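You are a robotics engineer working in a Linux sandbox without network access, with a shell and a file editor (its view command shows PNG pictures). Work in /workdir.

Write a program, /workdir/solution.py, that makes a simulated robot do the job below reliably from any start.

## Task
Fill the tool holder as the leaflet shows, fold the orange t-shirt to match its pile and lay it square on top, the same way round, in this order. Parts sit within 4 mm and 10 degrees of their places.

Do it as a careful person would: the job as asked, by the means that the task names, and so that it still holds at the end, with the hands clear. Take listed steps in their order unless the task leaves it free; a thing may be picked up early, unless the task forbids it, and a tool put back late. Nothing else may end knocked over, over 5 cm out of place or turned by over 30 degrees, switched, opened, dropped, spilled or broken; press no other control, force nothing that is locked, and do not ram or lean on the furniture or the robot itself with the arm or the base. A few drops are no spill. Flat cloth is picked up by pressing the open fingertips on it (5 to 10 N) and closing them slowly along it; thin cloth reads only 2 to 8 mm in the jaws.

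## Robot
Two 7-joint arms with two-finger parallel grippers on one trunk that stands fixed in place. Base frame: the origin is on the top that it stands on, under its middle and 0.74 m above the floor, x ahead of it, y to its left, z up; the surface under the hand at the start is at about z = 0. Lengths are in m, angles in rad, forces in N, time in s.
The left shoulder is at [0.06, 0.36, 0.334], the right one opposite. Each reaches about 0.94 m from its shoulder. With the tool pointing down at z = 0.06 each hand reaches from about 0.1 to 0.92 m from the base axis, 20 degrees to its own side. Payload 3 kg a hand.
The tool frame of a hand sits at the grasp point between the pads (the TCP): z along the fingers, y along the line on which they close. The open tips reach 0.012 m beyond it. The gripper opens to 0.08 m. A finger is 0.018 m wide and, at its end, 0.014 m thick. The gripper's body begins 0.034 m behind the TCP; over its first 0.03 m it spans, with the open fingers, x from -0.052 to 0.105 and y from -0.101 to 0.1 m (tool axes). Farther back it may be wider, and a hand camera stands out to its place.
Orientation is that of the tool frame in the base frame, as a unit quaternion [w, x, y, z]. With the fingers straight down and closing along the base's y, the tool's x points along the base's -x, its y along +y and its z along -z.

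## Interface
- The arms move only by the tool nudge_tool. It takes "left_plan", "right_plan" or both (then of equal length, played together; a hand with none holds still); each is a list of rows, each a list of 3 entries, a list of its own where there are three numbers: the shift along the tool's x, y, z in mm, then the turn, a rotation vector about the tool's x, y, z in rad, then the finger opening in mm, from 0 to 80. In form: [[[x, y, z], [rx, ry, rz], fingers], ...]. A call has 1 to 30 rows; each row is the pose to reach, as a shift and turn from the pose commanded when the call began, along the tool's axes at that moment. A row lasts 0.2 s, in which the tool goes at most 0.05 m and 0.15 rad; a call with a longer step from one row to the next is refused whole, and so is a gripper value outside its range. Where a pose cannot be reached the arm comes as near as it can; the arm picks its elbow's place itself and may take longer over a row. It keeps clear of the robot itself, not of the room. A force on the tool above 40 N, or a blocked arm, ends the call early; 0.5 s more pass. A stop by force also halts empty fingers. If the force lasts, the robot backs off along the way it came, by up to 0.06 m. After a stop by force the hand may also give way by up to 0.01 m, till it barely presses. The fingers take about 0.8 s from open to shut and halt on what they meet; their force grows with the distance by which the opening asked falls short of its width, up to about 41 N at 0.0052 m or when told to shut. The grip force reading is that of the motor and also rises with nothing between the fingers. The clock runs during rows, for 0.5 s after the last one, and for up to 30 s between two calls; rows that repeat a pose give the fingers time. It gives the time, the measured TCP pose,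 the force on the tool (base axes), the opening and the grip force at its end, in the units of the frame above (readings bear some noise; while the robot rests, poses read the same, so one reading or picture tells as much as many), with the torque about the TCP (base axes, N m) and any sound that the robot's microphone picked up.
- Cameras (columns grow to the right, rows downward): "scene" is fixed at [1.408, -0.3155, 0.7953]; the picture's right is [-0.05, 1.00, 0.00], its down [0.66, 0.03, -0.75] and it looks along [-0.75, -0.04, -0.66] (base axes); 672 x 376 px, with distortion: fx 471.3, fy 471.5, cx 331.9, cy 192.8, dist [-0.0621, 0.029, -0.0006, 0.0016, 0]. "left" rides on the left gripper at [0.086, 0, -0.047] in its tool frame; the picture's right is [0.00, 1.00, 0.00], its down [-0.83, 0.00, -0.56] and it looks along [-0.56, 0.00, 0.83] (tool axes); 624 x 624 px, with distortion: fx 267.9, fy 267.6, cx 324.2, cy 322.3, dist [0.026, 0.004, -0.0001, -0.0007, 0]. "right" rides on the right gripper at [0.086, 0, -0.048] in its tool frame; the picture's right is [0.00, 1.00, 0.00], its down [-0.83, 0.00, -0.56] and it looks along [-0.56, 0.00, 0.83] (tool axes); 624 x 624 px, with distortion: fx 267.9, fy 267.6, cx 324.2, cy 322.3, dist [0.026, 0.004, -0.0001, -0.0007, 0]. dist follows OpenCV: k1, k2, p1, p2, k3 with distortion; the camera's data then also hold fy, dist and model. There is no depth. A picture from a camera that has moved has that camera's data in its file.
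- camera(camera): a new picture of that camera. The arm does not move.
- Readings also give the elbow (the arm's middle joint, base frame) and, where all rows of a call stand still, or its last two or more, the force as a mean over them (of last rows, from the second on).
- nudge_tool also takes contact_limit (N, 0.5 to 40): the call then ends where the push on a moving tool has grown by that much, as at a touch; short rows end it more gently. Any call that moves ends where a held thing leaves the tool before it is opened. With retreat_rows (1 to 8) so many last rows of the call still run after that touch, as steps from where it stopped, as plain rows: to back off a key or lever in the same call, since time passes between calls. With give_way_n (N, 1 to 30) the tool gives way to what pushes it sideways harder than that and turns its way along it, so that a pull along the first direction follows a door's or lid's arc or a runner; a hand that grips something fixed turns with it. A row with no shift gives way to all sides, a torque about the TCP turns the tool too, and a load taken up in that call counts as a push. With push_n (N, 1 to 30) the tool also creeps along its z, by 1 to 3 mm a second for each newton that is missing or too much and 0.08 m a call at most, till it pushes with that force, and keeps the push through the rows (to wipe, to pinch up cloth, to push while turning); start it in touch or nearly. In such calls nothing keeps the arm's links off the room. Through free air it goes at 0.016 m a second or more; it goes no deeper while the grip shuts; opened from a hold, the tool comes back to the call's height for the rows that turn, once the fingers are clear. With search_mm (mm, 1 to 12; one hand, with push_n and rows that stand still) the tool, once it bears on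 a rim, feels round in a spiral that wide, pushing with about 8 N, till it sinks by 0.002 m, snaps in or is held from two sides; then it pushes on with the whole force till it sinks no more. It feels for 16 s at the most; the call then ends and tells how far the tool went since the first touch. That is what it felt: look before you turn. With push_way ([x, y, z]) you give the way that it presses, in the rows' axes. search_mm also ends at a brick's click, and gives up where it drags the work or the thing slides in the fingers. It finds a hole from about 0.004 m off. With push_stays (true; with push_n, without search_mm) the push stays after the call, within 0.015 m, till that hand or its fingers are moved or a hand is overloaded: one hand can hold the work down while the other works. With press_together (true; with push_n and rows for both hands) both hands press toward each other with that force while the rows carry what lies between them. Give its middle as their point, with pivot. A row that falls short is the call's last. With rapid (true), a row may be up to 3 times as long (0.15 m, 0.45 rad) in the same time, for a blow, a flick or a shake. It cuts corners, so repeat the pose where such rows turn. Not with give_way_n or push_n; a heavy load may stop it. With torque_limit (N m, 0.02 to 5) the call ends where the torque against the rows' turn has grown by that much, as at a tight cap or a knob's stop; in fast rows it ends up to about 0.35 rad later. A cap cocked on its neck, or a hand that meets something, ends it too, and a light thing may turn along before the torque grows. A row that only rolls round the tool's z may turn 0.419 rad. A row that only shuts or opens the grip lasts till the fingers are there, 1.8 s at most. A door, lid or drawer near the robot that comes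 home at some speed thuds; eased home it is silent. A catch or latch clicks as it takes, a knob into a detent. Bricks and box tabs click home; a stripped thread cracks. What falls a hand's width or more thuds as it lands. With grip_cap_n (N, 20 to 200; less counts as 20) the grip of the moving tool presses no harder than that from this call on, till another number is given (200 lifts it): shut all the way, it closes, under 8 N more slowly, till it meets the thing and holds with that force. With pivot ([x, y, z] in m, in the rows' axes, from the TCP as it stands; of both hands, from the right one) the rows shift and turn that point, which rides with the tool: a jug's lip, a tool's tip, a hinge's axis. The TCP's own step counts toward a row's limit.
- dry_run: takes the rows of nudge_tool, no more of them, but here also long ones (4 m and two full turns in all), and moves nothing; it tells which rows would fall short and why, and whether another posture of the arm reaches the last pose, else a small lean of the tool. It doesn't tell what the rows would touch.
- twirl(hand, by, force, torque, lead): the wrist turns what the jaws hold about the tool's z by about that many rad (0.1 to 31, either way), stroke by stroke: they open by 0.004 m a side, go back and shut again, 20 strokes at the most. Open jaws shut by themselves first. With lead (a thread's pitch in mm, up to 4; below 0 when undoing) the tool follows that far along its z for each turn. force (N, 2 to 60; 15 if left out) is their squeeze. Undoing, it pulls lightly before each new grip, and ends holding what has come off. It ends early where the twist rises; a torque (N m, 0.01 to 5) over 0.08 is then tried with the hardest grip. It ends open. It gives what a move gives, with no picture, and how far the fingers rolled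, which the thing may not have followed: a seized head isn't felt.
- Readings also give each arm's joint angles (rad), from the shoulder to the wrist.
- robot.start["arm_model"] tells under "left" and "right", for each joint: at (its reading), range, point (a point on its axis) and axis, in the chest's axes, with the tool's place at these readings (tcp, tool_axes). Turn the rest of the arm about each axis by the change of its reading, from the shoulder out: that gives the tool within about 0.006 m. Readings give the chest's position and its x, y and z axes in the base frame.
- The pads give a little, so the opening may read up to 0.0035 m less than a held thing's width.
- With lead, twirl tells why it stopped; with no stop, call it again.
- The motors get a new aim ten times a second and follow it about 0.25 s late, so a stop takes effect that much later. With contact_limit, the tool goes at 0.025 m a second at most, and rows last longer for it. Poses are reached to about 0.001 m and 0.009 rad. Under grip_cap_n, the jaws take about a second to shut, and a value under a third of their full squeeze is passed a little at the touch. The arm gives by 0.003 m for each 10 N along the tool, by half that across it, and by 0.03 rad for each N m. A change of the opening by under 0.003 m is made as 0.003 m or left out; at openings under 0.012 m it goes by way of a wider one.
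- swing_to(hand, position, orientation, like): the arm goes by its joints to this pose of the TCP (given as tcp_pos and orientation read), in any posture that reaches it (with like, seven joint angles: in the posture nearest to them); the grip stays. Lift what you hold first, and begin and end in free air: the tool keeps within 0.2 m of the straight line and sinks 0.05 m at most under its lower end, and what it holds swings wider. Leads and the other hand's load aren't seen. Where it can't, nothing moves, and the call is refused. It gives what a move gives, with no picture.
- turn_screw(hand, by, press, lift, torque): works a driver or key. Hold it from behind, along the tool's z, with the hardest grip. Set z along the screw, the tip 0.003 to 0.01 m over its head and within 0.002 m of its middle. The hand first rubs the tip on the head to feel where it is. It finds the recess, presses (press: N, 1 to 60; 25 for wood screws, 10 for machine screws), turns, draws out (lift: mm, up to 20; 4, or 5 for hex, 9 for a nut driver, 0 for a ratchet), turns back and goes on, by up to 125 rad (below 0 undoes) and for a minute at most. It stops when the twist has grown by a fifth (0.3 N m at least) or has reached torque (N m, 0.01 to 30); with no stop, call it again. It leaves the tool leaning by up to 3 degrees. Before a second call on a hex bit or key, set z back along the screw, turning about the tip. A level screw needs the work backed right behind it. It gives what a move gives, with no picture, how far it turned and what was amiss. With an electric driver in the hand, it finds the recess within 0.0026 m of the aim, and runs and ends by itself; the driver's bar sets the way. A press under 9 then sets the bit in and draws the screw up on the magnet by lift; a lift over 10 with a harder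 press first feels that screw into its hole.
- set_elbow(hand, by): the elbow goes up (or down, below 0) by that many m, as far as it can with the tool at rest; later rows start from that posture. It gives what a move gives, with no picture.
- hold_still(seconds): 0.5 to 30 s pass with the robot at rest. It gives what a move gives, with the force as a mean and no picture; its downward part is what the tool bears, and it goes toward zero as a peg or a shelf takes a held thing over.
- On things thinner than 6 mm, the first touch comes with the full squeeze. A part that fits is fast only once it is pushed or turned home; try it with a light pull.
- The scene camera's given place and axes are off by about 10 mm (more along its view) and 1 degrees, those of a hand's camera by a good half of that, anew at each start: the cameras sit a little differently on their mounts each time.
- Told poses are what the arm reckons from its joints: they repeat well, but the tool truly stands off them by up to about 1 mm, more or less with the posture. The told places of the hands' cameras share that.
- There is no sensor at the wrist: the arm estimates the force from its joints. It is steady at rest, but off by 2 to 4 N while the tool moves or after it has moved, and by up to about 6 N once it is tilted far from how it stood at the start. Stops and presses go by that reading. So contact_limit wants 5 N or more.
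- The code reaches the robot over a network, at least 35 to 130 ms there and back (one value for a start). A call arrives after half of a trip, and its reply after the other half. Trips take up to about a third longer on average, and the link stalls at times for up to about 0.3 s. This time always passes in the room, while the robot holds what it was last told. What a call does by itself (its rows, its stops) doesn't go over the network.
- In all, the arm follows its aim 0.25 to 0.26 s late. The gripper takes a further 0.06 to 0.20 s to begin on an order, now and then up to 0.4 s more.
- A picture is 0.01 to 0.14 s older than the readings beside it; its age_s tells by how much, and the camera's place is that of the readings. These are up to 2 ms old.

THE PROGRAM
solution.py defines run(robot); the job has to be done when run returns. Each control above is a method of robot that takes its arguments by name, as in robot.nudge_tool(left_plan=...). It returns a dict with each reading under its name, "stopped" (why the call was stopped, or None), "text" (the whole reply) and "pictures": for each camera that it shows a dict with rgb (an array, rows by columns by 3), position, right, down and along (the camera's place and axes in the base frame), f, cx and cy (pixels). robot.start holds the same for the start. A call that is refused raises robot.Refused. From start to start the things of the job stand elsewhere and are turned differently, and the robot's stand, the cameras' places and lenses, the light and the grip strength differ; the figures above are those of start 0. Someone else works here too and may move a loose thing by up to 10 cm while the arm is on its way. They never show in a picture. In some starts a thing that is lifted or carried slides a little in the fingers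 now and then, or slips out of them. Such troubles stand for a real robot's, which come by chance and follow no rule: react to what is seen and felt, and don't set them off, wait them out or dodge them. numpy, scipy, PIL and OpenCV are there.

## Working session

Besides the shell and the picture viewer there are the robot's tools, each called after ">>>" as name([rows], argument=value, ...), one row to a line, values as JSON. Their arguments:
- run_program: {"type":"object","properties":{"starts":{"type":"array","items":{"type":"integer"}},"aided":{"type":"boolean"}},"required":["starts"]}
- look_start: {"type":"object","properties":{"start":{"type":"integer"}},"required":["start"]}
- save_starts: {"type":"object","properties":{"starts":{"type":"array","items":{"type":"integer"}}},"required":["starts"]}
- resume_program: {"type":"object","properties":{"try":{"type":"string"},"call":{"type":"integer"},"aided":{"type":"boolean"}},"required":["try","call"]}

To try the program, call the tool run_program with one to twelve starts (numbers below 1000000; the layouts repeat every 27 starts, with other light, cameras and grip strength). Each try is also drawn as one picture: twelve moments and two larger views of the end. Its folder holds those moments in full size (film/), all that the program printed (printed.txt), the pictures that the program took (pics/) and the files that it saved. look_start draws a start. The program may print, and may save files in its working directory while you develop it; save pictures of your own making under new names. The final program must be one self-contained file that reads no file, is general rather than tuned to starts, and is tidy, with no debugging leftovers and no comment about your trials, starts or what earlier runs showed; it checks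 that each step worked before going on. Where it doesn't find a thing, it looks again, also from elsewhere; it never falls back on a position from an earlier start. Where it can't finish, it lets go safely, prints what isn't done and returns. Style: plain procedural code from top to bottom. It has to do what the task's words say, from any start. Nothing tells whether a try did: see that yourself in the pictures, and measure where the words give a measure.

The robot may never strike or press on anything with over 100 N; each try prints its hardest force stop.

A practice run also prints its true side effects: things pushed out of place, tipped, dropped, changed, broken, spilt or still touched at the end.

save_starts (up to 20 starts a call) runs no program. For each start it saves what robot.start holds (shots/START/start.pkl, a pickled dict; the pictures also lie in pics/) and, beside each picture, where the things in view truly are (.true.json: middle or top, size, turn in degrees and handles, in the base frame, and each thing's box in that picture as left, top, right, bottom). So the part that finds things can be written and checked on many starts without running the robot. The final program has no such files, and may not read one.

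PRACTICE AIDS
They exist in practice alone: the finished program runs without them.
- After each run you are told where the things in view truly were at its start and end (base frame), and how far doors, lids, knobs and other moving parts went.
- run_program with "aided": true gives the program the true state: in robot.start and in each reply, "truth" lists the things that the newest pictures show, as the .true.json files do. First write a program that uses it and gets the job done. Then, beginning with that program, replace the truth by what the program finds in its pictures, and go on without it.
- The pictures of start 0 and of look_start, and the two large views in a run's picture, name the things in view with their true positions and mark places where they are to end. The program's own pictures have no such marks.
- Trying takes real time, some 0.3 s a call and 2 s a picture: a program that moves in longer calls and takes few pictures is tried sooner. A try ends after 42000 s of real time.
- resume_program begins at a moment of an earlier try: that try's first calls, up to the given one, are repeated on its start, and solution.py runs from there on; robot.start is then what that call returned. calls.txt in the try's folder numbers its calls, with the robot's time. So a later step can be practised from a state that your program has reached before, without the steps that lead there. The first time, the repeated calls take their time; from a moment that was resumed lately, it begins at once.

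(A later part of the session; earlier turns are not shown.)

>>> run_program(starts=[56,57,61,62,64,67,68,69,70,73,74,75], aided=false)

```text
start 56: the program ran to its end; ended at 487 s after 312 calls; force stops 0; side effects: none; picture: runs/061_start56/film.png
truly, at the start (base frame, m): chalk reel middle [0.881, -0.347, 0.016], turned 143.0 degrees; pocket tape middle [0.802, -0.401, 0.015], turned 140.0 degrees; plumb bob middle [0.751, -0.324, 0.013], turned 133.0 degrees; white crayon middle [0.741, -0.262, 0.009], turned 135.0 degrees; black crayon middle [0.661, -0.269, 0.009], turned 133.0 degrees; chalk flask middle [0.9, -0.477, 0.051], turned 157.0 degrees; orange t-shirt middle [0.418, -0.19, 0.002], its own corners (two of the hem, then the upper outer ends) [[0.473, 0.122, 0.002], [0.73, -0.136, 0.003], [0.522, -0.474, 0.003], [0.134, -0.086, 0.003]], the middle of its top edge [0.26, -0.349, 0.002], 100% lying open; tool holder leaflet middle [0.521, -0.769, 0.133], turned 137.0 degrees
truly, at the end (base frame, m): chalk reel middle [0.766, -0.497, 0.053], turned 135.0 degrees; pocket tape middle [0.687, -0.418, 0.052], turned -174.0 degrees; plumb bob middle [0.669, -0.513, 0.049], turned 0.0 degrees; white crayon middle [0.74, -0.584, 0.064], turned -19.0 degrees; black crayon middle [0.705, -0.55, 0.064], turned -4.0 degrees; chalk flask middle [0.626, -0.471, 0.059], turned 109.0 degrees; orange t-shirt middle [0.175, 0.164, 0.053], its own corners (two of the hem, then the upper outer ends) [[0.115, 0.062, 0.049], [0.069, 0.117, 0.051], [0.131, 0.176, 0.049], [0.119, 0.173, 0.056]], the middle of its top edge [0.078, 0.098, 0.049], 27% lying open; folded orange t-shirt middle [0.162, 0.168, 0.031], turned 130.0 degrees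; folded orange t-shirt middle [0.166, 0.167, 0.01], turned 127.0 degrees
The holder is filled and the shirt lies folded on its pile.

start 57: the program ran to its end; ended at 555 s after 347 calls; force stops 0; side effects: none; picture: runs/061_start57/film.png
truly, at the start (base frame, m): chalk reel middle [0.875, -0.331, 0.016], turned 138.0 degrees; pocket tape middle [0.825, -0.422, 0.015], turned 147.0 degrees; plumb bob middle [0.768, -0.311, 0.013], turned 125.0 degrees; white crayon middle [0.75, -0.253, 0.009], turned 130.0 degrees; black crayon middle [0.645, -0.344, 0.009], turned 133.0 degrees; chalk flask middle [0.867, -0.498, 0.051], turned 106.0 degrees; orange t-shirt middle [0.418, -0.19, 0.002], its own corners (two of the hem, then the upper outer ends) [[0.473, 0.122, 0.002], [0.73, -0.136, 0.003], [0.522, -0.474, 0.003], [0.134, -0.086, 0.003]], the middle of its top edge [0.26, -0.349, 0.002], 100% lying open; tool holder leaflet middle [0.579, -0.757, 0.133], turned 131.0 degrees
truly, at the end (base frame, m): chalk reel middle [0.765, -0.496, 0.053], turned 136.0 degrees; pocket tape middle [0.687, -0.418, 0.052], turned 46.0 degrees; plumb bob middle [0.669, -0.514, 0.049], turned -60.0 degrees; white crayon middle [0.739, -0.583, 0.064], turned -3.0 degrees; black crayon middle [0.706, -0.551, 0.064], turned -19.0 degrees; chalk flask middle [0.626, -0.47, 0.059], turned 90.0 degrees; orange t-shirt middle [0.178, 0.142, 0.053], its own corners (two of the hem, then the upper outer ends) [[0.122, 0.047, 0.051], [0.084, 0.095, 0.051], [0.137, 0.197, 0.051], [0.124, 0.154, 0.062]], the middle of its top edge [0.076, 0.08, 0.046], 28% lying open; folded orange t-shirt middle [0.177, 0.141, 0.031], turned 127.0 degrees; folded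 orange t-shirt middle [0.177, 0.144, 0.01], turned 124.0 degrees
The holder is filled and the shirt lies folded on its pile.

start 61: the program ran to its end; ended at 619 s after 381 calls; force stops 0; side effects: none; picture: runs/061_start61/film.png
truly, at the start (base frame, m): chalk reel middle [0.879, -0.31, 0.016], turned 119.0 degrees; pocket tape middle [0.827, -0.38, 0.015], turned 128.0 degrees; plumb bob middle [0.765, -0.342, 0.013], turned 133.0 degrees; white crayon middle [0.68, -0.334, 0.009], turned 123.0 degrees; black crayon middle [0.61, -0.294, 0.009], turned 129.0 degrees; chalk flask middle [0.902, -0.42, 0.051], turned 171.0 degrees; orange t-shirt middle [0.418, -0.19, 0.002], its own corners (two of the hem, then the upper outer ends) [[0.473, 0.122, 0.002], [0.73, -0.136, 0.003], [0.522, -0.474, 0.003], [0.134, -0.086, 0.003]], the middle of its top edge [0.26, -0.349, 0.002], 100% lying open; tool holder leaflet middle [0.473, -0.727, 0.133], turned 125.0 degrees
truly, at the end (base frame, m): chalk reel middle [0.766, -0.496, 0.053], turned 135.0 degrees; pocket tape middle [0.687, -0.417, 0.052], turned 35.0 degrees; plumb bob middle [0.67, -0.511, 0.049], turned -45.0 degrees; white crayon middle [0.738, -0.583, 0.064], turned -17.0 degrees; black crayon middle [0.705, -0.551, 0.064], turned 2.0 degrees; chalk flask middle [0.626, -0.471, 0.059], turned 42.0 degrees; orange t-shirt middle [0.172, 0.165, 0.054], its own corners (two of the hem, then the upper outer ends) [[0.093, 0.076, 0.049], [0.063, 0.129, 0.057], [0.152, 0.22, 0.051], [0.209, 0.095, 0.05]], the middle of its top edge [0.072, 0.114, 0.05], 27% lying open; folded orange t-shirt middle [0.166, 0.161, 0.031], turned 124.0 degrees; folded orange t-shirt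 middle [0.166, 0.164, 0.01], turned 122.0 degrees
The holder is filled and the shirt lies folded on its pile.

start 62: the program ran to its end; ended at 480 s after 312 calls; force stops 0; side effects: none; picture: runs/061_start62/film.png
truly, at the start (base frame, m): chalk reel middle [0.884, -0.314, 0.016], turned 128.0 degrees; pocket tape middle [0.82, -0.381, 0.015], turned 156.0 degrees; plumb bob middle [0.759, -0.321, 0.013], turned 127.0 degrees; white crayon middle [0.678, -0.322, 0.009], turned 124.0 degrees; black crayon middle [0.698, -0.199, 0.009], turned 127.0 degrees; chalk flask middle [0.898, -0.471, 0.051], turned 151.0 degrees; orange t-shirt middle [0.418, -0.19, 0.002], its own corners (two of the hem, then the upper outer ends) [[0.473, 0.122, 0.002], [0.73, -0.136, 0.003], [0.522, -0.474, 0.003], [0.134, -0.086, 0.003]], the middle of its top edge [0.26, -0.349, 0.002], 100% lying open
truly, at the end (base frame, m): chalk reel middle [0.766, -0.497, 0.053], turned 136.0 degrees; pocket tape middle [0.686, -0.417, 0.052], turned -65.0 degrees; plumb bob middle [0.668, -0.514, 0.049], turned -43.0 degrees; white crayon middle [0.739, -0.583, 0.064], turned -19.0 degrees; black crayon middle [0.705, -0.55, 0.064], turned -3.0 degrees; chalk flask middle [0.626, -0.47, 0.059], turned 114.0 degrees; orange t-shirt middle [0.256, 0.149, 0.054], its own corners (two of the hem, then the upper outer ends) [[0.209, 0.034, 0.049], [0.154, 0.087, 0.052], [0.227, 0.184, 0.051], [0.297, 0.112, 0.05]], the middle of its top edge [0.167, 0.073, 0.05], 27% lying open; folded orange t-shirt middle [0.24, 0.154, 0.031], turned 138.0 degrees; folded orange t-shirt middle [0.253, 0.146, 0.01], turned 135.0 degrees
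The holder is filled and the shirt lies folded on its pile.

start 64: the program ran to its end; ended at 518 s after 313 calls; force stops 2, the hardest at 64 N; side effects: none; picture: runs/061_start64/film.png
truly, at the start (base frame, m): chalk reel middle [0.861, -0.289, 0.016], turned 144.0 degrees; pocket tape middle [0.837, -0.404, 0.015], turned 118.0 degrees; plumb bob middle [0.75, -0.335, 0.013], turned 138.0 degrees; white crayon middle [0.744, -0.264, 0.009], turned 130.0 degrees; black crayon middle [0.652, -0.271, 0.009], turned 155.0 degrees; chalk flask middle [0.866, -0.541, 0.051], turned 138.0 degrees; orange t-shirt middle [0.418, -0.19, 0.002], its own corners (two of the hem, then the upper outer ends) [[0.473, 0.122, 0.002], [0.73, -0.136, 0.003], [0.522, -0.474, 0.003], [0.134, -0.086, 0.003]], the middle of its top edge [0.26, -0.349, 0.002], 100% lying open; tool holder leaflet middle [0.452, -0.74, 0.133], turned 141.0 degrees
truly, at the end (base frame, m): chalk reel middle [0.765, -0.497, 0.053], turned 135.0 degrees; pocket tape middle [0.685, -0.417, 0.052], turned 8.0 degrees; plumb bob middle [0.669, -0.513, 0.048], turned 1.0 degrees; white crayon middle [0.739, -0.584, 0.064], turned -19.0 degrees; black crayon middle [0.705, -0.55, 0.064], turned -2.0 degrees; chalk flask middle [0.626, -0.471, 0.059], turned 162.0 degrees; orange t-shirt middle [0.175, 0.149, 0.053], its own corners (two of the hem, then the upper outer ends) [[0.13, 0.033, 0.049], [0.076, 0.08, 0.058], [0.106, 0.225, 0.046], [0.122, 0.146, 0.058]], the middle of its top edge [0.098, 0.068, 0.048], 28% lying open; folded orange t-shirt middle [0.17, 0.148, 0.031], turned 144.0 degrees; folded orange t-shirt middle [0.177, 0.141, 0.01], turned 141.0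 degrees
The holder is filled and the shirt lies folded on its pile.

start 67: the program ran to its end; ended at 528 s after 343 calls; force stops 2, the hardest at 40 N; side effects: none; picture: runs/061_start67/film.png
truly, at the start (base frame, m): chalk reel middle [0.888, -0.34, 0.016], turned 153.0 degrees; pocket tape middle [0.791, -0.383, 0.015], turned 123.0 degrees; plumb bob middle [0.745, -0.331, 0.013], turned 127.0 degrees; white crayon middle [0.724, -0.278, 0.009], turned 128.0 degrees; black crayon middle [0.603, -0.312, 0.009], turned 123.0 degrees; chalk flask middle [0.841, -0.451, 0.051], turned 129.0 degrees; orange t-shirt middle [0.418, -0.19, 0.002], its own corners (two of the hem, then the upper outer ends) [[0.473, 0.122, 0.002], [0.73, -0.136, 0.003], [0.522, -0.474, 0.003], [0.134, -0.086, 0.003]], the middle of its top edge [0.259, -0.349, 0.002], 100% lying open; tool holder leaflet middle [0.59, -0.749, 0.133], turned 143.0 degrees
truly, at the end (base frame, m): chalk reel middle [0.765, -0.497, 0.053], turned 135.0 degrees; pocket tape middle [0.686, -0.417, 0.052], turned 7.0 degrees; plumb bob middle [0.668, -0.512, 0.049], turned -29.0 degrees; white crayon middle [0.739, -0.583, 0.064], turned -3.0 degrees; black crayon middle [0.706, -0.55, 0.064], turned -11.0 degrees; chalk flask middle [0.626, -0.47, 0.059], turned 116.0 degrees; orange t-shirt middle [0.228, 0.154, 0.052], its own corners (two of the hem, then the upper outer ends) [[0.185, 0.042, 0.052], [0.131, 0.101, 0.052], [0.232, 0.105, 0.046], [0.166, 0.153, 0.056]], the middle of its top edge [0.138, 0.083, 0.05], 28% lying open; folded orange t-shirt middle [0.225, 0.153, 0.031], turned 135.0 degrees; folded orange t-shirt middle [0.23, 0.152, 0.01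], turned 132.0 degrees
The holder is filled and the shirt lies folded on its pile.

start 68: the program ran to its end; ended at 626 s after 400 calls; force stops 7, the hardest at 48 N; side effects: none; picture: runs/061_start68/film.png
truly, at the start (base frame, m): chalk reel middle [0.909, -0.362, 0.016], turned 139.0 degrees; pocket tape middle [0.816, -0.406, 0.015], turned 141.0 degrees; plumb bob middle [0.754, -0.33, 0.013], turned 120.0 degrees; white crayon middle [0.737, -0.265, 0.009], turned 141.0 degrees; black crayon middle [0.706, -0.221, 0.009], turned 146.0 degrees; chalk flask middle [0.847, -0.463, 0.051], turned 137.0 degrees; orange t-shirt middle [0.418, -0.19, 0.002], its own corners (two of the hem, then the upper outer ends) [[0.473, 0.122, 0.002], [0.73, -0.136, 0.003], [0.522, -0.474, 0.003], [0.134, -0.086, 0.003]], the middle of its top edge [0.259, -0.349, 0.002], 100% lying open; tool holder leaflet middle [0.644, -0.75, 0.133], turned 141.0 degrees
truly, at the end (base frame, m): chalk reel middle [0.766, -0.497, 0.053], turned 135.0 degrees; pocket tape middle [0.687, -0.417, 0.052], turned 161.0 degrees; plumb bob middle [0.669, -0.512, 0.049], turned -60.0 degrees; white crayon middle [0.739, -0.584, 0.064], turned -2.0 degrees; black crayon middle [0.706, -0.55, 0.064], turned -11.0 degrees; chalk flask middle [0.626, -0.47, 0.059], turned 129.0 degrees; orange t-shirt middle [0.208, 0.159, 0.054], its own corners (two of the hem, then the upper outer ends) [[0.19, 0.043, 0.056], [0.12, 0.079, 0.053], [0.158, 0.176, 0.052], [0.152, 0.151, 0.06]], the middle of its top edge [0.141, 0.067, 0.05], 28% lying open; folded orange t-shirt middle [0.208, 0.157, 0.031], turned 152.0 degrees; folded orange t-shirt middle [0.216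, 0.151, 0.01], turned 149.0 degrees
The holder is filled and the shirt lies folded on its pile.

start 69: the program ran to its end; ended at 578 s after 355 calls; force stops 0; side effects: none; picture: runs/061_start69/film.png
truly, at the start (base frame, m): chalk reel middle [0.901, -0.333, 0.016], turned 120.0 degrees; pocket tape middle [0.806, -0.365, 0.015], turned 140.0 degrees; plumb bob middle [0.75, -0.328, 0.013], turned 131.0 degrees; white crayon middle [0.727, -0.279, 0.009], turned 128.0 degrees; black crayon middle [0.621, -0.283, 0.009], turned 127.0 degrees; chalk flask middle [0.868, -0.43, 0.051], turned 115.0 degrees; orange t-shirt middle [0.418, -0.19, 0.002], its own corners (two of the hem, then the upper outer ends) [[0.473, 0.122, 0.002], [0.73, -0.136, 0.003], [0.522, -0.474, 0.003], [0.134, -0.086, 0.003]], the middle of its top edge [0.26, -0.349, 0.002], 100% lying open; tool holder leaflet middle [0.541, -0.692, 0.133], turned 139.0 degrees; folded orange t-shirt middle [0.192, 0.143, 0.031], turned 138.0 degrees
truly, at the end (base frame, m): chalk reel middle [0.764, -0.497, 0.053], turned 135.0 degrees; pocket tape middle [0.685, -0.417, 0.052], turned 28.0 degrees; plumb bob middle [0.668, -0.513, 0.049], turned 1.0 degrees; white crayon middle [0.74, -0.584, 0.064], turned -3.0 degrees; black crayon middle [0.706, -0.55, 0.064], turned -3.0 degrees; chalk flask middle [0.626, -0.471, 0.059], turned 98.0 degrees; orange t-shirt middle [0.198, 0.149, 0.054], its own corners (two of the hem, then the upper outer ends) [[0.154, 0.043, 0.049], [0.105, 0.089, 0.053], [0.149, 0.2, 0.052], [0.139, 0.154, 0.068]], the middle of its top edge [0.113, 0.066, 0.048], 27% lying open; folded orange t-shirt middle [0.191, 0.143, 0.031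], turned 138.0 degrees; folded orange t-shirt middle [0.196, 0.14, 0.01], turned 136.0 degrees
The holder is filled and the shirt lies folded on its pile.

start 70: the program ran to its end; ended at 499 s after 313 calls; force stops 0; side effects: none; picture: runs/061_start70/film.png
truly, at the start (base frame, m): chalk reel middle [0.907, -0.341, 0.016], turned 130.0 degrees; pocket tape middle [0.83, -0.376, 0.015], turned 130.0 degrees; plumb bob middle [0.762, -0.335, 0.013], turned 133.0 degrees; white crayon middle [0.69, -0.322, 0.009], turned 134.0 degrees; black crayon middle [0.648, -0.254, 0.009], turned 130.0 degrees; chalk flask middle [0.866, -0.433, 0.051], turned 132.0 degrees; orange t-shirt middle [0.418, -0.19, 0.002], its own corners (two of the hem, then the upper outer ends) [[0.473, 0.122, 0.002], [0.73, -0.136, 0.003], [0.522, -0.474, 0.003], [0.134, -0.086, 0.003]], the middle of its top edge [0.259, -0.349, 0.002], 100% lying open
truly, at the end (base frame, m): chalk reel middle [0.766, -0.497, 0.053], turned 136.0 degrees; pocket tape middle [0.686, -0.418, 0.052], turned 157.0 degrees; plumb bob middle [0.668, -0.514, 0.049], turned -30.0 degrees; white crayon middle [0.739, -0.583, 0.064], turned -2.0 degrees; black crayon middle [0.706, -0.55, 0.064], turned -3.0 degrees; chalk flask middle [0.626, -0.471, 0.059], turned 115.0 degrees; orange t-shirt middle [0.204, 0.147, 0.052], its own corners (two of the hem, then the upper outer ends) [[0.197, 0.028, 0.052], [0.125, 0.063, 0.052], [0.228, 0.094, 0.051], [0.152, 0.133, 0.055]], the middle of its top edge [0.153, 0.044, 0.05], 27% lying open; folded orange t-shirt middle [0.187, 0.146, 0.031], turned 154.0 degrees; folded orange t-shirt middle [0.195, 0.141, 0.01], turned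 151.0 degrees
The holder is filled and the shirt lies folded on its pile.

start 73: the program ran to its end; ended at 605 s after 359 calls; force stops 1, the hardest at 40 N; side effects: none; picture: runs/061_start73/film.png
truly, at the start (base frame, m): chalk reel middle [0.862, -0.3, 0.016], turned 143.0 degrees; pocket tape middle [0.819, -0.406, 0.015], turned 143.0 degrees; plumb bob middle [0.756, -0.34, 0.013], turned 140.0 degrees; white crayon middle [0.755, -0.246, 0.009], turned 144.0 degrees; black crayon middle [0.628, -0.303, 0.009], turned 118.0 degrees; chalk flask middle [0.889, -0.442, 0.051], turned 160.0 degrees; orange t-shirt middle [0.418, -0.19, 0.002], its own corners (two of the hem, then the upper outer ends) [[0.473, 0.122, 0.002], [0.73, -0.136, 0.003], [0.522, -0.474, 0.003], [0.134, -0.086, 0.003]], the middle of its top edge [0.26, -0.349, 0.002], 100% lying open; tool holder leaflet middle [0.581, -0.773, 0.133], turned 134.0 degrees
truly, at the end (base frame, m): chalk reel middle [0.766, -0.496, 0.053], turned 135.0 degrees; pocket tape middle [0.686, -0.417, 0.052], turned 54.0 degrees; plumb bob middle [0.668, -0.514, 0.049], turned -1.0 degrees; white crayon middle [0.739, -0.584, 0.064], turned 0.0 degrees; black crayon middle [0.705, -0.55, 0.064], turned -62.0 degrees; chalk flask middle [0.625, -0.471, 0.059], turned 131.0 degrees; orange t-shirt middle [0.217, 0.169, 0.053], its own corners (two of the hem, then the upper outer ends) [[0.172, 0.062, 0.05], [0.132, 0.098, 0.057], [0.166, 0.207, 0.051], [0.159, 0.17, 0.059]], the middle of its top edge [0.151, 0.075, 0.049], 27% lying open; folded orange t-shirt middle [0.208, 0.166, 0.031], turned 141.0 degrees
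The holder is filled and the shirt lies folded on its pile.

start 74: the program ran to its end; ended at 339 s after 200 calls; force stops 0; side effects: none; picture: runs/061_start74/film.png
truly, at the start (base frame, m): chalk reel middle [0.899, -0.338, 0.016], turned 124.0 degrees; pocket tape middle [0.83, -0.418, 0.015], turned 136.0 degrees; plumb bob middle [0.756, -0.33, 0.013], turned 136.0 degrees; white crayon middle [0.718, -0.298, 0.009], turned 142.0 degrees; black crayon middle [0.655, -0.277, 0.009], turned 142.0 degrees; chalk flask middle [0.872, -0.481, 0.051], turned 133.0 degrees; orange t-shirt middle [0.418, -0.19, 0.002], its own corners (two of the hem, then the upper outer ends) [[0.473, 0.122, 0.002], [0.73, -0.136, 0.003], [0.522, -0.474, 0.003], [0.134, -0.086, 0.003]], the middle of its top edge [0.259, -0.349, 0.002], 100% lying open; tool holder leaflet middle [0.537, -0.767, 0.133], turned 140.0 degrees
truly, at the end (base frame, m): chalk reel middle [0.899, -0.338, 0.016], turned 124.0 degrees; pocket tape middle [0.83, -0.418, 0.015], turned 136.0 degrees; plumb bob middle [0.7, -0.27, 0.013], turned 163.0 degrees; white crayon middle [0.739, -0.583, 0.064], turned 7.0 degrees; black crayon middle [0.706, -0.551, 0.064], turned -3.0 degrees; chalk flask middle [0.872, -0.481, 0.051], turned 133.0 degrees; orange t-shirt middle [0.418, -0.19, 0.002], its own corners (two of the hem, then the upper outer ends) [[0.473, 0.122, 0.002], [0.73, -0.136, 0.003], [0.522, -0.474, 0.003], [0.134, -0.086, 0.003]], the middle of its top edge [0.259, -0.349, 0.002], 100% lying open; tool holder leaflet middle [0.537, -0.767, 0.133], turned 140.0 degrees; folded orange t-shirt middle [0.202, 0.133, 0.031], turned 127.0 degrees; folded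 orange t-shirt middle [0.202, 0.137, 0.01], turned 125.0 degrees
Stopped: the plumb bob would not go into its seat. Not done: plumb bob, chalk flask, chalk reel, pocket tape, folding the shirt, laying it on the pile.

start 75: the program ran to its end; ended at 566 s after 368 calls; force stops 0; side effects: none; picture: runs/061_start75/film.png
truly, at the start (base frame, m): chalk reel middle [0.919, -0.338, 0.016], turned 131.0 degrees; pocket tape middle [0.839, -0.404, 0.015], turned 127.0 degrees; plumb bob middle [0.759, -0.334, 0.013], turned 135.0 degrees; white crayon middle [0.688, -0.312, 0.009], turned 132.0 degrees; black crayon middle [0.705, -0.22, 0.009], turned 149.0 degrees; chalk flask middle [0.903, -0.446, 0.051], turned 147.0 degrees; orange t-shirt middle [0.418, -0.19, 0.002], its own corners (two of the hem, then the upper outer ends) [[0.473, 0.122, 0.002], [0.73, -0.136, 0.003], [0.522, -0.474, 0.003], [0.134, -0.086, 0.003]], the middle of its top edge [0.26, -0.349, 0.002], 100% lying open
truly, at the end (base frame, m): chalk reel middle [0.766, -0.498, 0.053], turned 136.0 degrees; pocket tape middle [0.687, -0.417, 0.052], turned 16.0 degrees; plumb bob middle [0.668, -0.513, 0.049], turned -45.0 degrees; white crayon middle [0.738, -0.583, 0.064], turned -2.0 degrees; black crayon middle [0.705, -0.55, 0.064], turned -144.0 degrees; chalk flask middle [0.626, -0.471, 0.059], turned 99.0 degrees; orange t-shirt middle [0.185, 0.133, 0.054], its own corners (two of the hem, then the upper outer ends) [[0.105, 0.049, 0.051], [0.081, 0.092, 0.051], [0.15, 0.203, 0.05], [0.216, 0.081, 0.05]], the middle of its top edge [0.084, 0.076, 0.05], 27% lying open; folded orange t-shirt middle [0.183, 0.129, 0.031], turned 126.0 degrees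; folded orange t-shirt middle [0.182, 0.132, 0.01], turned 124.0 degrees
The holder is filled and the shirt lies folded on its pile.
```

```bash
cd /workdir; ls runs/061_start74 runs/061_start74/pics | head -80; cat runs/061_start74/calls.txt | cut -c1-220 | sed -n 60,205p
```

```text
runs/061_start74:
calls.txt
film
film.png
pics
printed.txt
solution.py

runs/061_start74/pics:
000_left.json
000_left.png
000_right.json
000_right.png
000_scene.json
000_scene.png
005_right.json
005_right.png
009_right.json
009_right.png
012_right.json
012_right.png
016_right.json
016_right.png
022_right.json
022_right.png
029_right.json
029_right.png
046_right.json
046_right.png
052_right.json
052_right.png
078_right.json
078_right.png
084_right.json
084_right.png
109_right.json
109_right.png
115_right.json
115_right.png
121_right.json
121_right.png
133_right.json
133_right.png
144_right.json
144_right.png
156_right.json
156_right.png
167_right.json
167_right.png
178_right.json
178_right.png
190_right.json
190_right.png
201_right.json
201_right.png
212_right.json
212_right.png
216_right.json
216_right.png
236_right.json
236_right.png
60 106.3 s swing_to
61 107.1 s nudge_tool
62 107.5 s camera
63 115.0 s swing_to
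64 118.0 s swing_to
65 118.8 s nudge_tool
66 120.0 s nudge_tool
67 120.3 s camera
68 121.3 s nudge_tool
69 123.7 s nudge_tool
70 124.5 s nudge_tool
71 125.3 s nudge_tool
72 126.1 s nudge_tool
73 127.2 s nudge_tool
74 128.4 s nudge_tool
75 130.6 s nudge_tool
76 133.1 s swing_to
77 135.6 s swing_to
78 137.0 s nudge_tool
79 137.8 s nudge_tool
80 138.6 s nudge_tool
81 141.6 s nudge_tool
82 142.8 s nudge_tool
83 144.0 s nudge_tool
84 145.2 s nudge_tool
85 146.4 s nudge_tool
86 149.0 s swing_to
87 149.8 s nudge_tool
88 150.2 s camera
89 155.3 s swing_to
90 158.3 s swing_to
91 159.1 s nudge_tool
92 160.3 s nudge_tool
93 160.7 s camera
94 162.1 s nudge_tool
95 165.1 s swing_to
96 168.2 s swing_to
97 168.9 s nudge_tool
98 169.3 s camera
99 172.5 s nudge_tool
100 174.6 s swing_to
101 175.4 s nudge_tool
102 178.2 s nudge_tool
103 180.8 s nudge_tool
104 181.8 s nudge_tool
105 183.4 s nudge_tool
106 185.5 s swing_to
107 186.3 s nudge_tool
108 186.7 s camera
109 189.8 s nudge_tool
110 192.0 s swing_to
111 193.0 s nudge_tool
112 195.9 s nudge_tool
113 198.5 s nudge_tool
114 199.5 s nudge_tool
115 200.9 s nudge_tool
116 203.0 s swing_to
117 203.8 s nudge_tool
118 204.2 s camera
119 207.4 s nudge_tool
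120 209.4 s swing_to
121 210.4 s nudge_tool
122 213.2 s nudge_tool
123 215.7 s nudge_tool
124 216.7 s nudge_tool
125 218.3 s nudge_tool
126 220.5 s swing_to
127 221.2 s nudge_tool
128 221.6 s camera
129 224.9 s nudge_tool
130 227.0 s swing_to
131 227.8 s nudge_tool
132 230.6 s nudge_tool
133 233.2 s nudge_tool
134 234.4 s nudge_tool
135 236.0 s nudge_tool
136 238.1 s swing_to
137 238.9 s nudge_tool
138 239.3 s camera
139 242.4 s nudge_tool
140 244.5 s swing_to
141 245.4 s nudge_tool
142 248.2 s nudge_tool
143 250.8 s nudge_tool
144 252.0 s nudge_tool
145 253.4 s nudge_tool
146 255.5 s swing_to
147 256.3 s nudge_tool
148 256.7 s camera
149 259.9 s nudge_tool
150 261.9 s swing_to
151 262.9 s nudge_tool
152 265.8 s nudge_tool
153 268.4 s nudge_tool
154 269.6 s nudge_tool
155 271.0 s nudge_tool
156 273.1 s swing_to
157 273.9 s nudge_tool
158 274.3 s camera
159 277.5 s nudge_tool
160 279.5 s swing_to
161 280.5 s nudge_tool
162 283.2 s nudge_tool
163 285.8 s nudge_tool
164 287.0 s nudge_tool
165 288.6 s nudge_tool
166 290.8 s swing_to
167 291.6 s nudge_tool
168 291.9 s camera
169 295.2 s nudge_tool
170 297.2 s swing_to
171 298.1 s nudge_tool
172 300.9 s nudge_tool
173 303.5 s nudge_tool
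174 304.7 s nudge_tool
175 306.3 s nudge_tool
176 308.4 s swing_to
177 309.2 s nudge_tool
178 309.6 s camera
179 314.4 s swing_to
180 315.2 s nudge_tool
181 316.4 s nudge_tool
182 316.8 s camera
183 317.7 s nudge_tool
184 320.1 s nudge_tool
185 320.9 s nudge_tool
186 322.1 s nudge_tool
187 323.1 s nudge_tool
188 324.0 s nudge_tool
189 324.8 s nudge_tool
190 326.5 s swing_to
191 327.7 s nudge_tool
192 328.5 s nudge_tool
193 329.7 s nudge_tool
194 330.7 s nudge_tool
195 331.7 s nudge_tool
196 332.9 s nudge_tool
197 334.2 s nudge_tool
198 337.5 s swing_to
199 338.2 s nudge_tool
200 338.6 s camera
```

View /workdir/runs/061_start74/film.png

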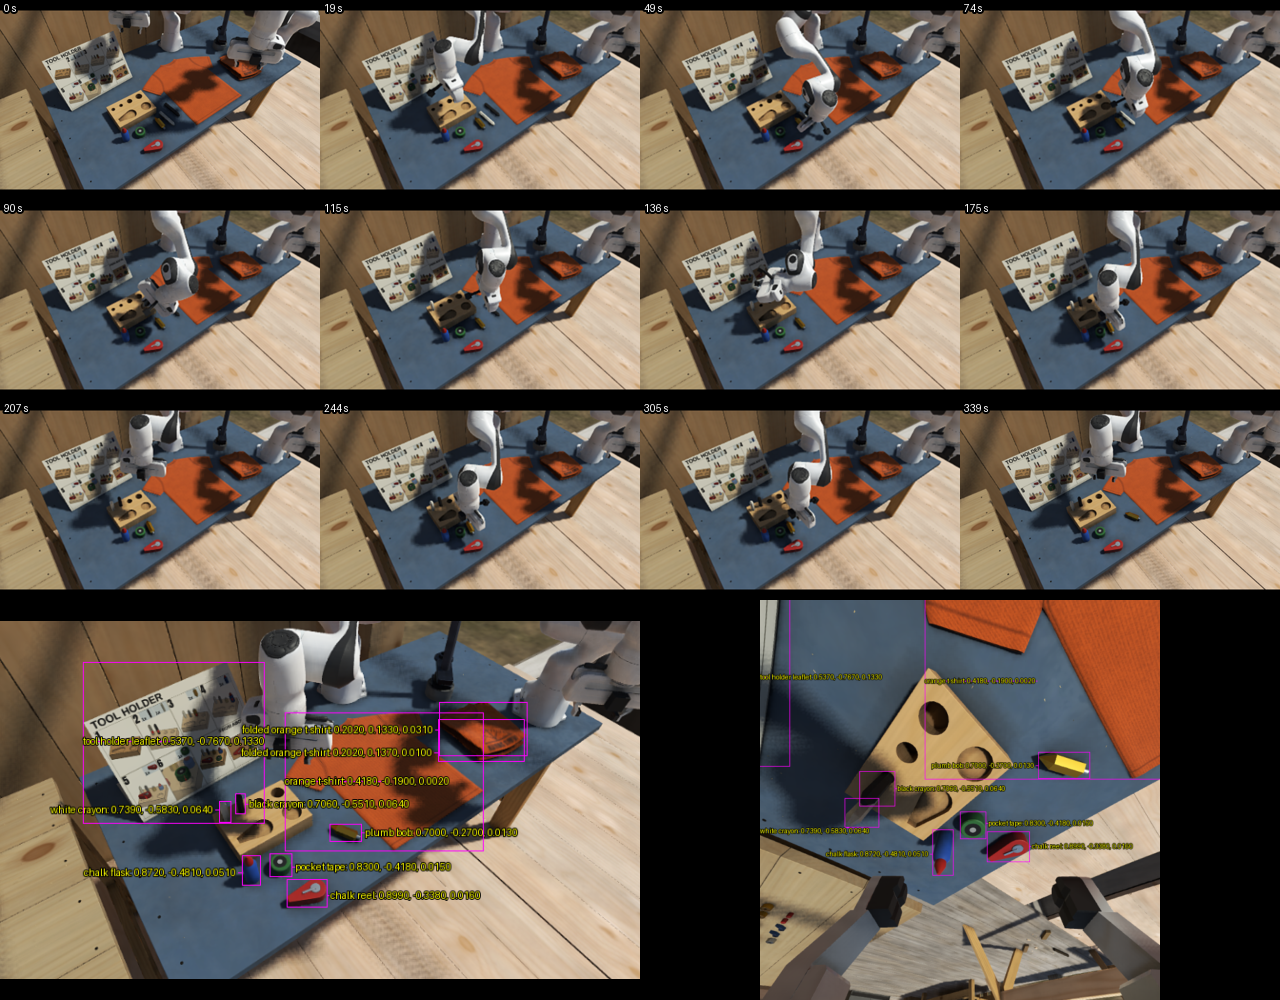

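```bash
cd /workdir; cat runs/061_start74/pics/121_right.json; echo; cat tmp/dd.py tmp/sv.py; python3 - <<'E'
import cv2,numpy as np
ims=[cv2.imread(f'runs/061_start74/pics/{k}_right.png') for k in ('109','115','121','133','144','212')]
cv2.imwrite('tmp/o.png',np.vstack([np.hstack(ims[:3]),np.hstack(ims[3:])]))
E
```

```text
{"position": [0.5947, -0.4199, 0.297], "right": [-0.0018, 1.0, -0.0008], "down": [0.826, 0.0019, 0.5636], "along": [0.5636, 0.0004, -0.826], "f": 267.9, "cx": 324.2, "cy": 322.3, "fy": 267.6, "dist": [0.026, 0.004, -0.0001, -0.0007, 0], "model": "radial", "age_s": 0.045}
import sys,glob,pickle,time; sys.path.insert(0,'/workdir/tmp')
exec(''.join(open(f).read() for f in sorted(glob.glob('/workdir/src/[a-y]_*.py'))))
np.set_printoptions(linewidth=200,suppress=True,precision=4)
def load(f):
    d=pickle.load(open(glob.glob('/workdir/runs/'+f+'*.pkl')[0] if not f.startswith('/') else f,'rb'))
    NOW.clear(); NOW.update(d['now']); KNOWN.clear(); KNOWN.update(d['known']); PLACES.clear(); PLACES.update(d['places'])
    p=d['picture']
    if 'free' not in p: p['free']=free_pixels(p,*pose('right'),NOW['right_width'])
    return d
def true_thing(name): return next((t for t in NOW['truth'] if t['name']==name),None)
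def save(f,im): cv2.imwrite(f,im[...,::-1])
from dd import *
EU=np.array([1,1,0])/2**.5; EV=np.array([-1,1,0])/2**.5
def B(u,v,z=0.): return np.multiply.outer(u,EU)+np.multiply.outer(v,EV)+np.multiply.outer(z,UP)
def uv(p): p=np.asarray(p); return np.stack([p[...,:2]@EU[:2],p[...,:2]@EV[:2]],-1)
def oldpic(f):
    r=pickle.load(open(glob.glob('/workdir/runs/'+f+'*.pkl')[0],'rb')); p=list(r['pictures'].values())[0]
    p.setdefault('fy',p['f']); return mounted(p,np.zeros(6))
def top(p,u0,u1,v0,v1,z=0.01,res=0.001,lines=True):
    "columns = u, rows = -v"
    g=grid(np.arange(u0,u1,res),np.arange(v1,v0,-res)); im=sample(p['rgb'],project(p,B(g[...,0],g[...,1],z+0*g[...,0]))).copy()
    if lines:
        for u in np.arange(np.ceil(u0*10)/10,u1,0.1):
            x=int((u-u0)/res); im[::6,x]=255; cv2.putText(im,'%.1f'%u,(x+2,12),0,0.4,(255,255,0))
        for v in np.arange(np.ceil(v0*10)/10,v1,0.1):
            y=min(int((v1-v)/res),len(im)-1); im[y,::6]=255; cv2.putText(im,'%.1f'%v,(2,y-2),0,0.4,(255,255,0))
    return im
def hcat(ims):
    h=max(i.shape[0] for i in ims); return np.hstack([np.pad(i,((0,h-i.shape[0]),(0,4),(0,0))) for i in ims])
def vcat(ims):
    h=max(i.shape[1] for i in ims); return np.vstack([np.pad(i,((0,4),(0,h-i.shape[1]),(0,0))) for i in ims])
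```

View /workdir/tmp/o.png

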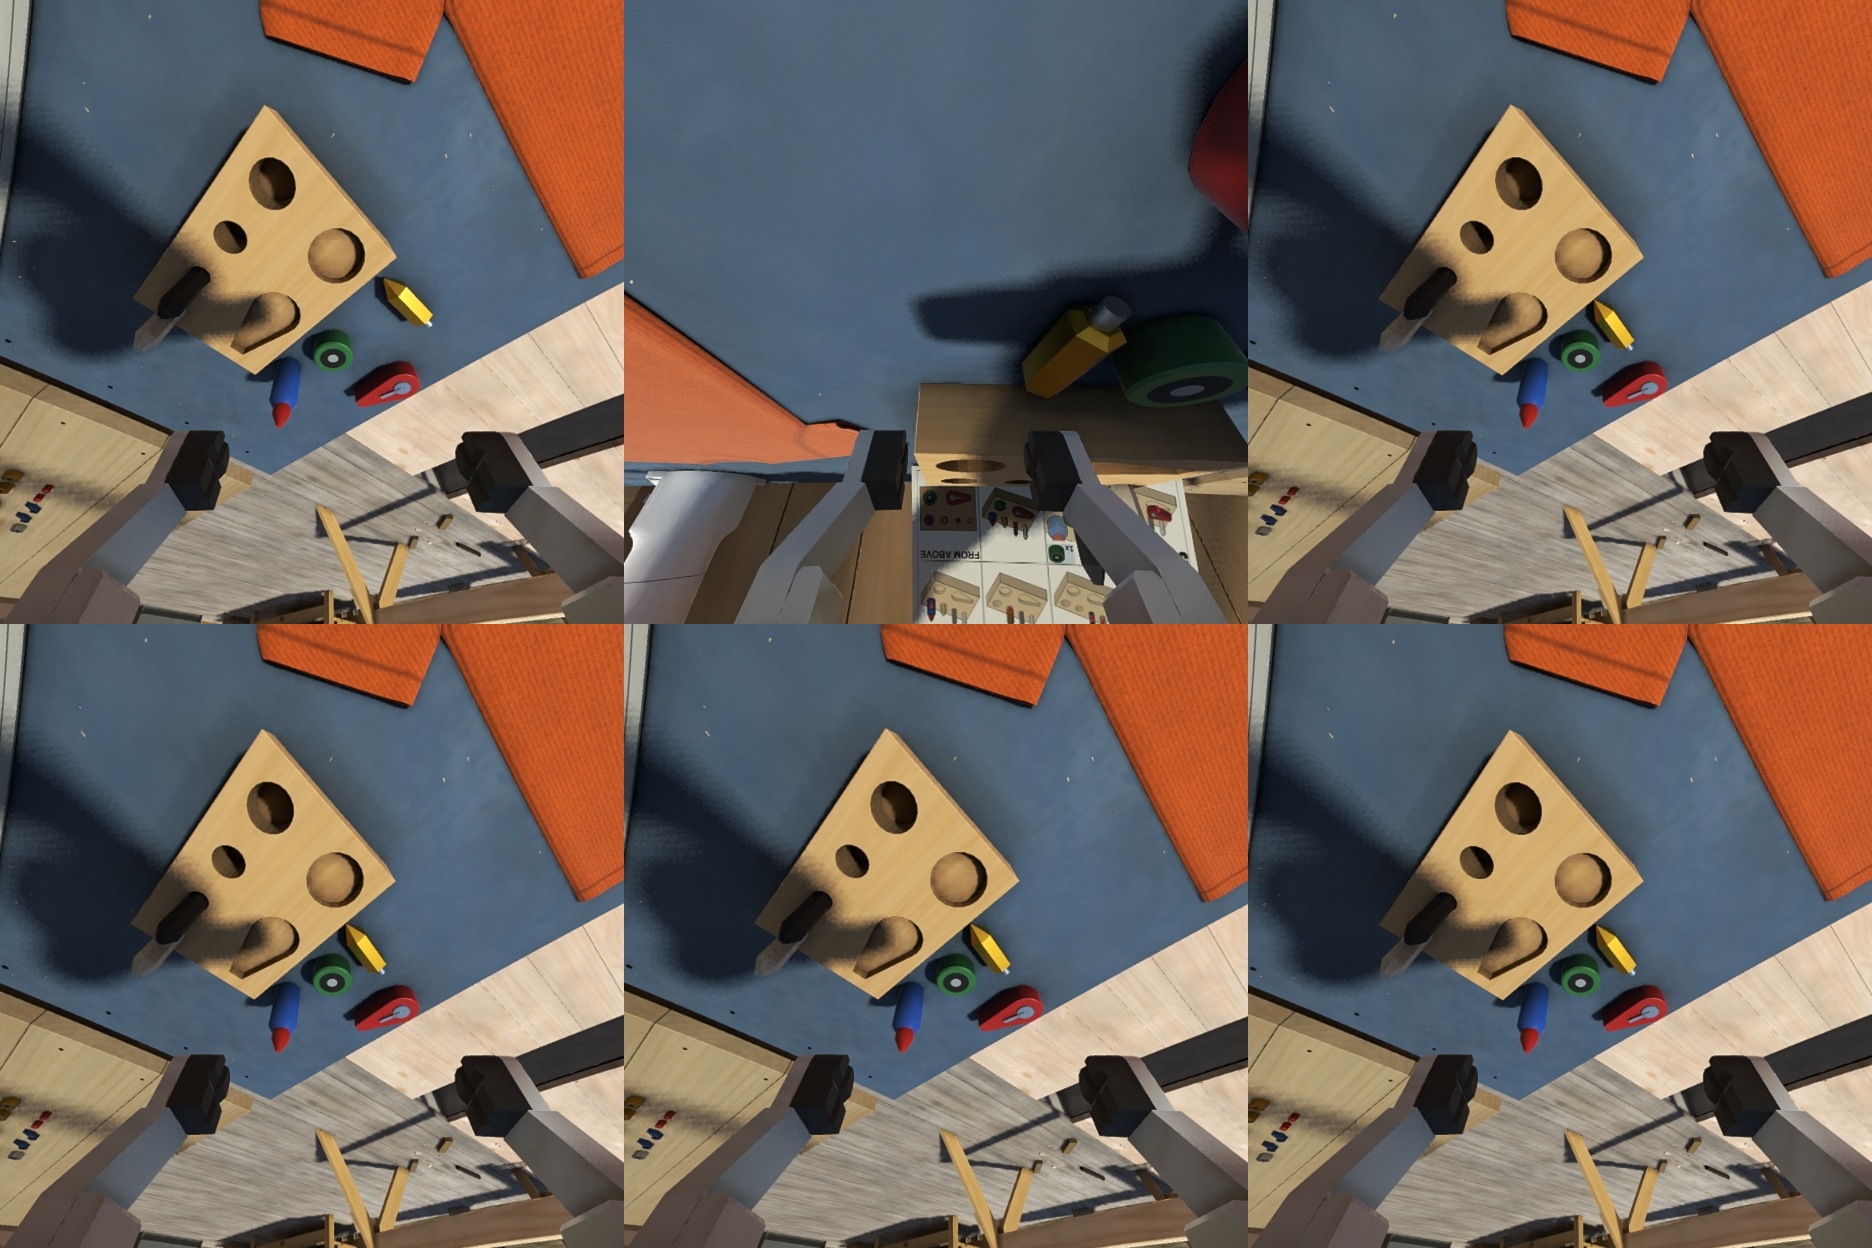

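```bash
cd /workdir; for s in 64 67 68 73; do echo == $s; grep -v "^[0-9]* [0-9.]* s [a-z_]*$" runs/061_start$s/calls.txt | cut -c1-250; ls runs/061_start$s/film | tr '\n' ' '; echo; grep camera runs/061_start$s/calls.txt | awk '{printf "%s@%s ",$1,$2}'; echo; ls runs/061_start$s/pics/*right.png | sed 's/.*\///;s/_right.png//' | tr '\n' ' '; echo; done
```

```text
== 64
00_0s.png 01_23s.png 02_55s.png 03_90s.png 04_116s.png 05_149s.png 06_177s.png 07_220s.png 08_272s.png 09_338s.png 10_420s.png 11_518s.png 
4@6.5 7@10.8 10@15.1 13@19.4 18@26.9 23@44.6 47@81.7 51@93.3 73@125.1 78@135.5 116@192.8 120@200.7 139@227.9 143@234.3 169@273.3 173@279.7 201@322.6 204@325.9 210@333.6 214@338.3 231@367.7 247@401.1 258@415.5 275@453.9 279@458.5 292@481.3 313@518.3 
000 005 009 012 016 022 029 058 063 090 096 140 145 166 171 200 204 235 238 244 248 267 285 296 315 319 333 355 
== 67
00_0s.png 01_24s.png 02_55s.png 03_83s.png 04_110s.png 05_140s.png 06_175s.png 07_219s.png 08_274s.png 09_357s.png 10_445s.png 11_528s.png 
4@6.0 7@10.1 10@14.1 13@18.2 18@25.3 23@42.6 45@71.3 49@79.8 69@102.2 73@112.6 93@140.2 98@151.1 134@202.5 138@209.1 157@233.1 161@239.1 189@278.4 193@283.2 223@328.1 226@331.9 232@339.9 236@344.2 253@372.5 277@414.3 288@427.5 305@461.2 309@465.4 322@487.6 343@528.1 
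000 005 008 012 015 022 028 056 061 085 090 114 120 161 166 187 191 222 226 259 262 269 273 291 317 329 347 351 365 388 
== 68
00_0s.png 01_24s.png 02_54s.png 03_98s.png 04_125s.png 05_158s.png 06_197s.png 07_246s.png 08_309s.png 09_427s.png 10_529s.png 11_626s.png 
4@6.5 7@10.3 10@14.4 13@18.4 18@25.5 23@43.8 45@78.6 50@92.5 69@119.0 74@130.1 111@182.0 115@188.9 128@205.0 132@211.3 151@235.3 156@243.2 181@283.8 185@290.0 213@330.4 216@333.4 222@340.6 226@345.0 243@373.6 266@408.5 269@410.5 292@443.9 295@446.0 315@482.6 326@495.7 343@528.6 347@532.8 360@554.5 379@587.3 400@626.1 
000 005 008 012 016 022 029 056 062 086 092 135 140 154 159 180 185 213 217 248 251 257 262 280 305 308 332 335 357 368 386 391 404 424 447 
== 73
00_0s.png 01_24s.png 02_57s.png 03_95s.png 04_126s.png 05_158s.png 06_208s.png 07_257s.png 08_320s.png 09_398s.png 10_494s.png 11_605s.png 
4@7.3 7@11.5 10@15.9 13@20.2 18@28.0 23@46.3 47@99.3 52@112.5 68@134.7 72@145.2 92@168.6 96@179.8 116@209.4 121@220.0 158@277.8 162@284.9 180@310.4 184@316.6 210@356.6 214@363.4 243@408.2 246@411.6 252@419.5 256@424.4 273@454.8 293@489.6 304@504.3 321@540.0 325@544.7 338@567.6 359@604.8 
000 005 009 012 016 022 029 059 065 085 090 113 118 141 147 188 192 212 216 245 249 280 283 289 294 312 333 345 363 367 381 403 
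```

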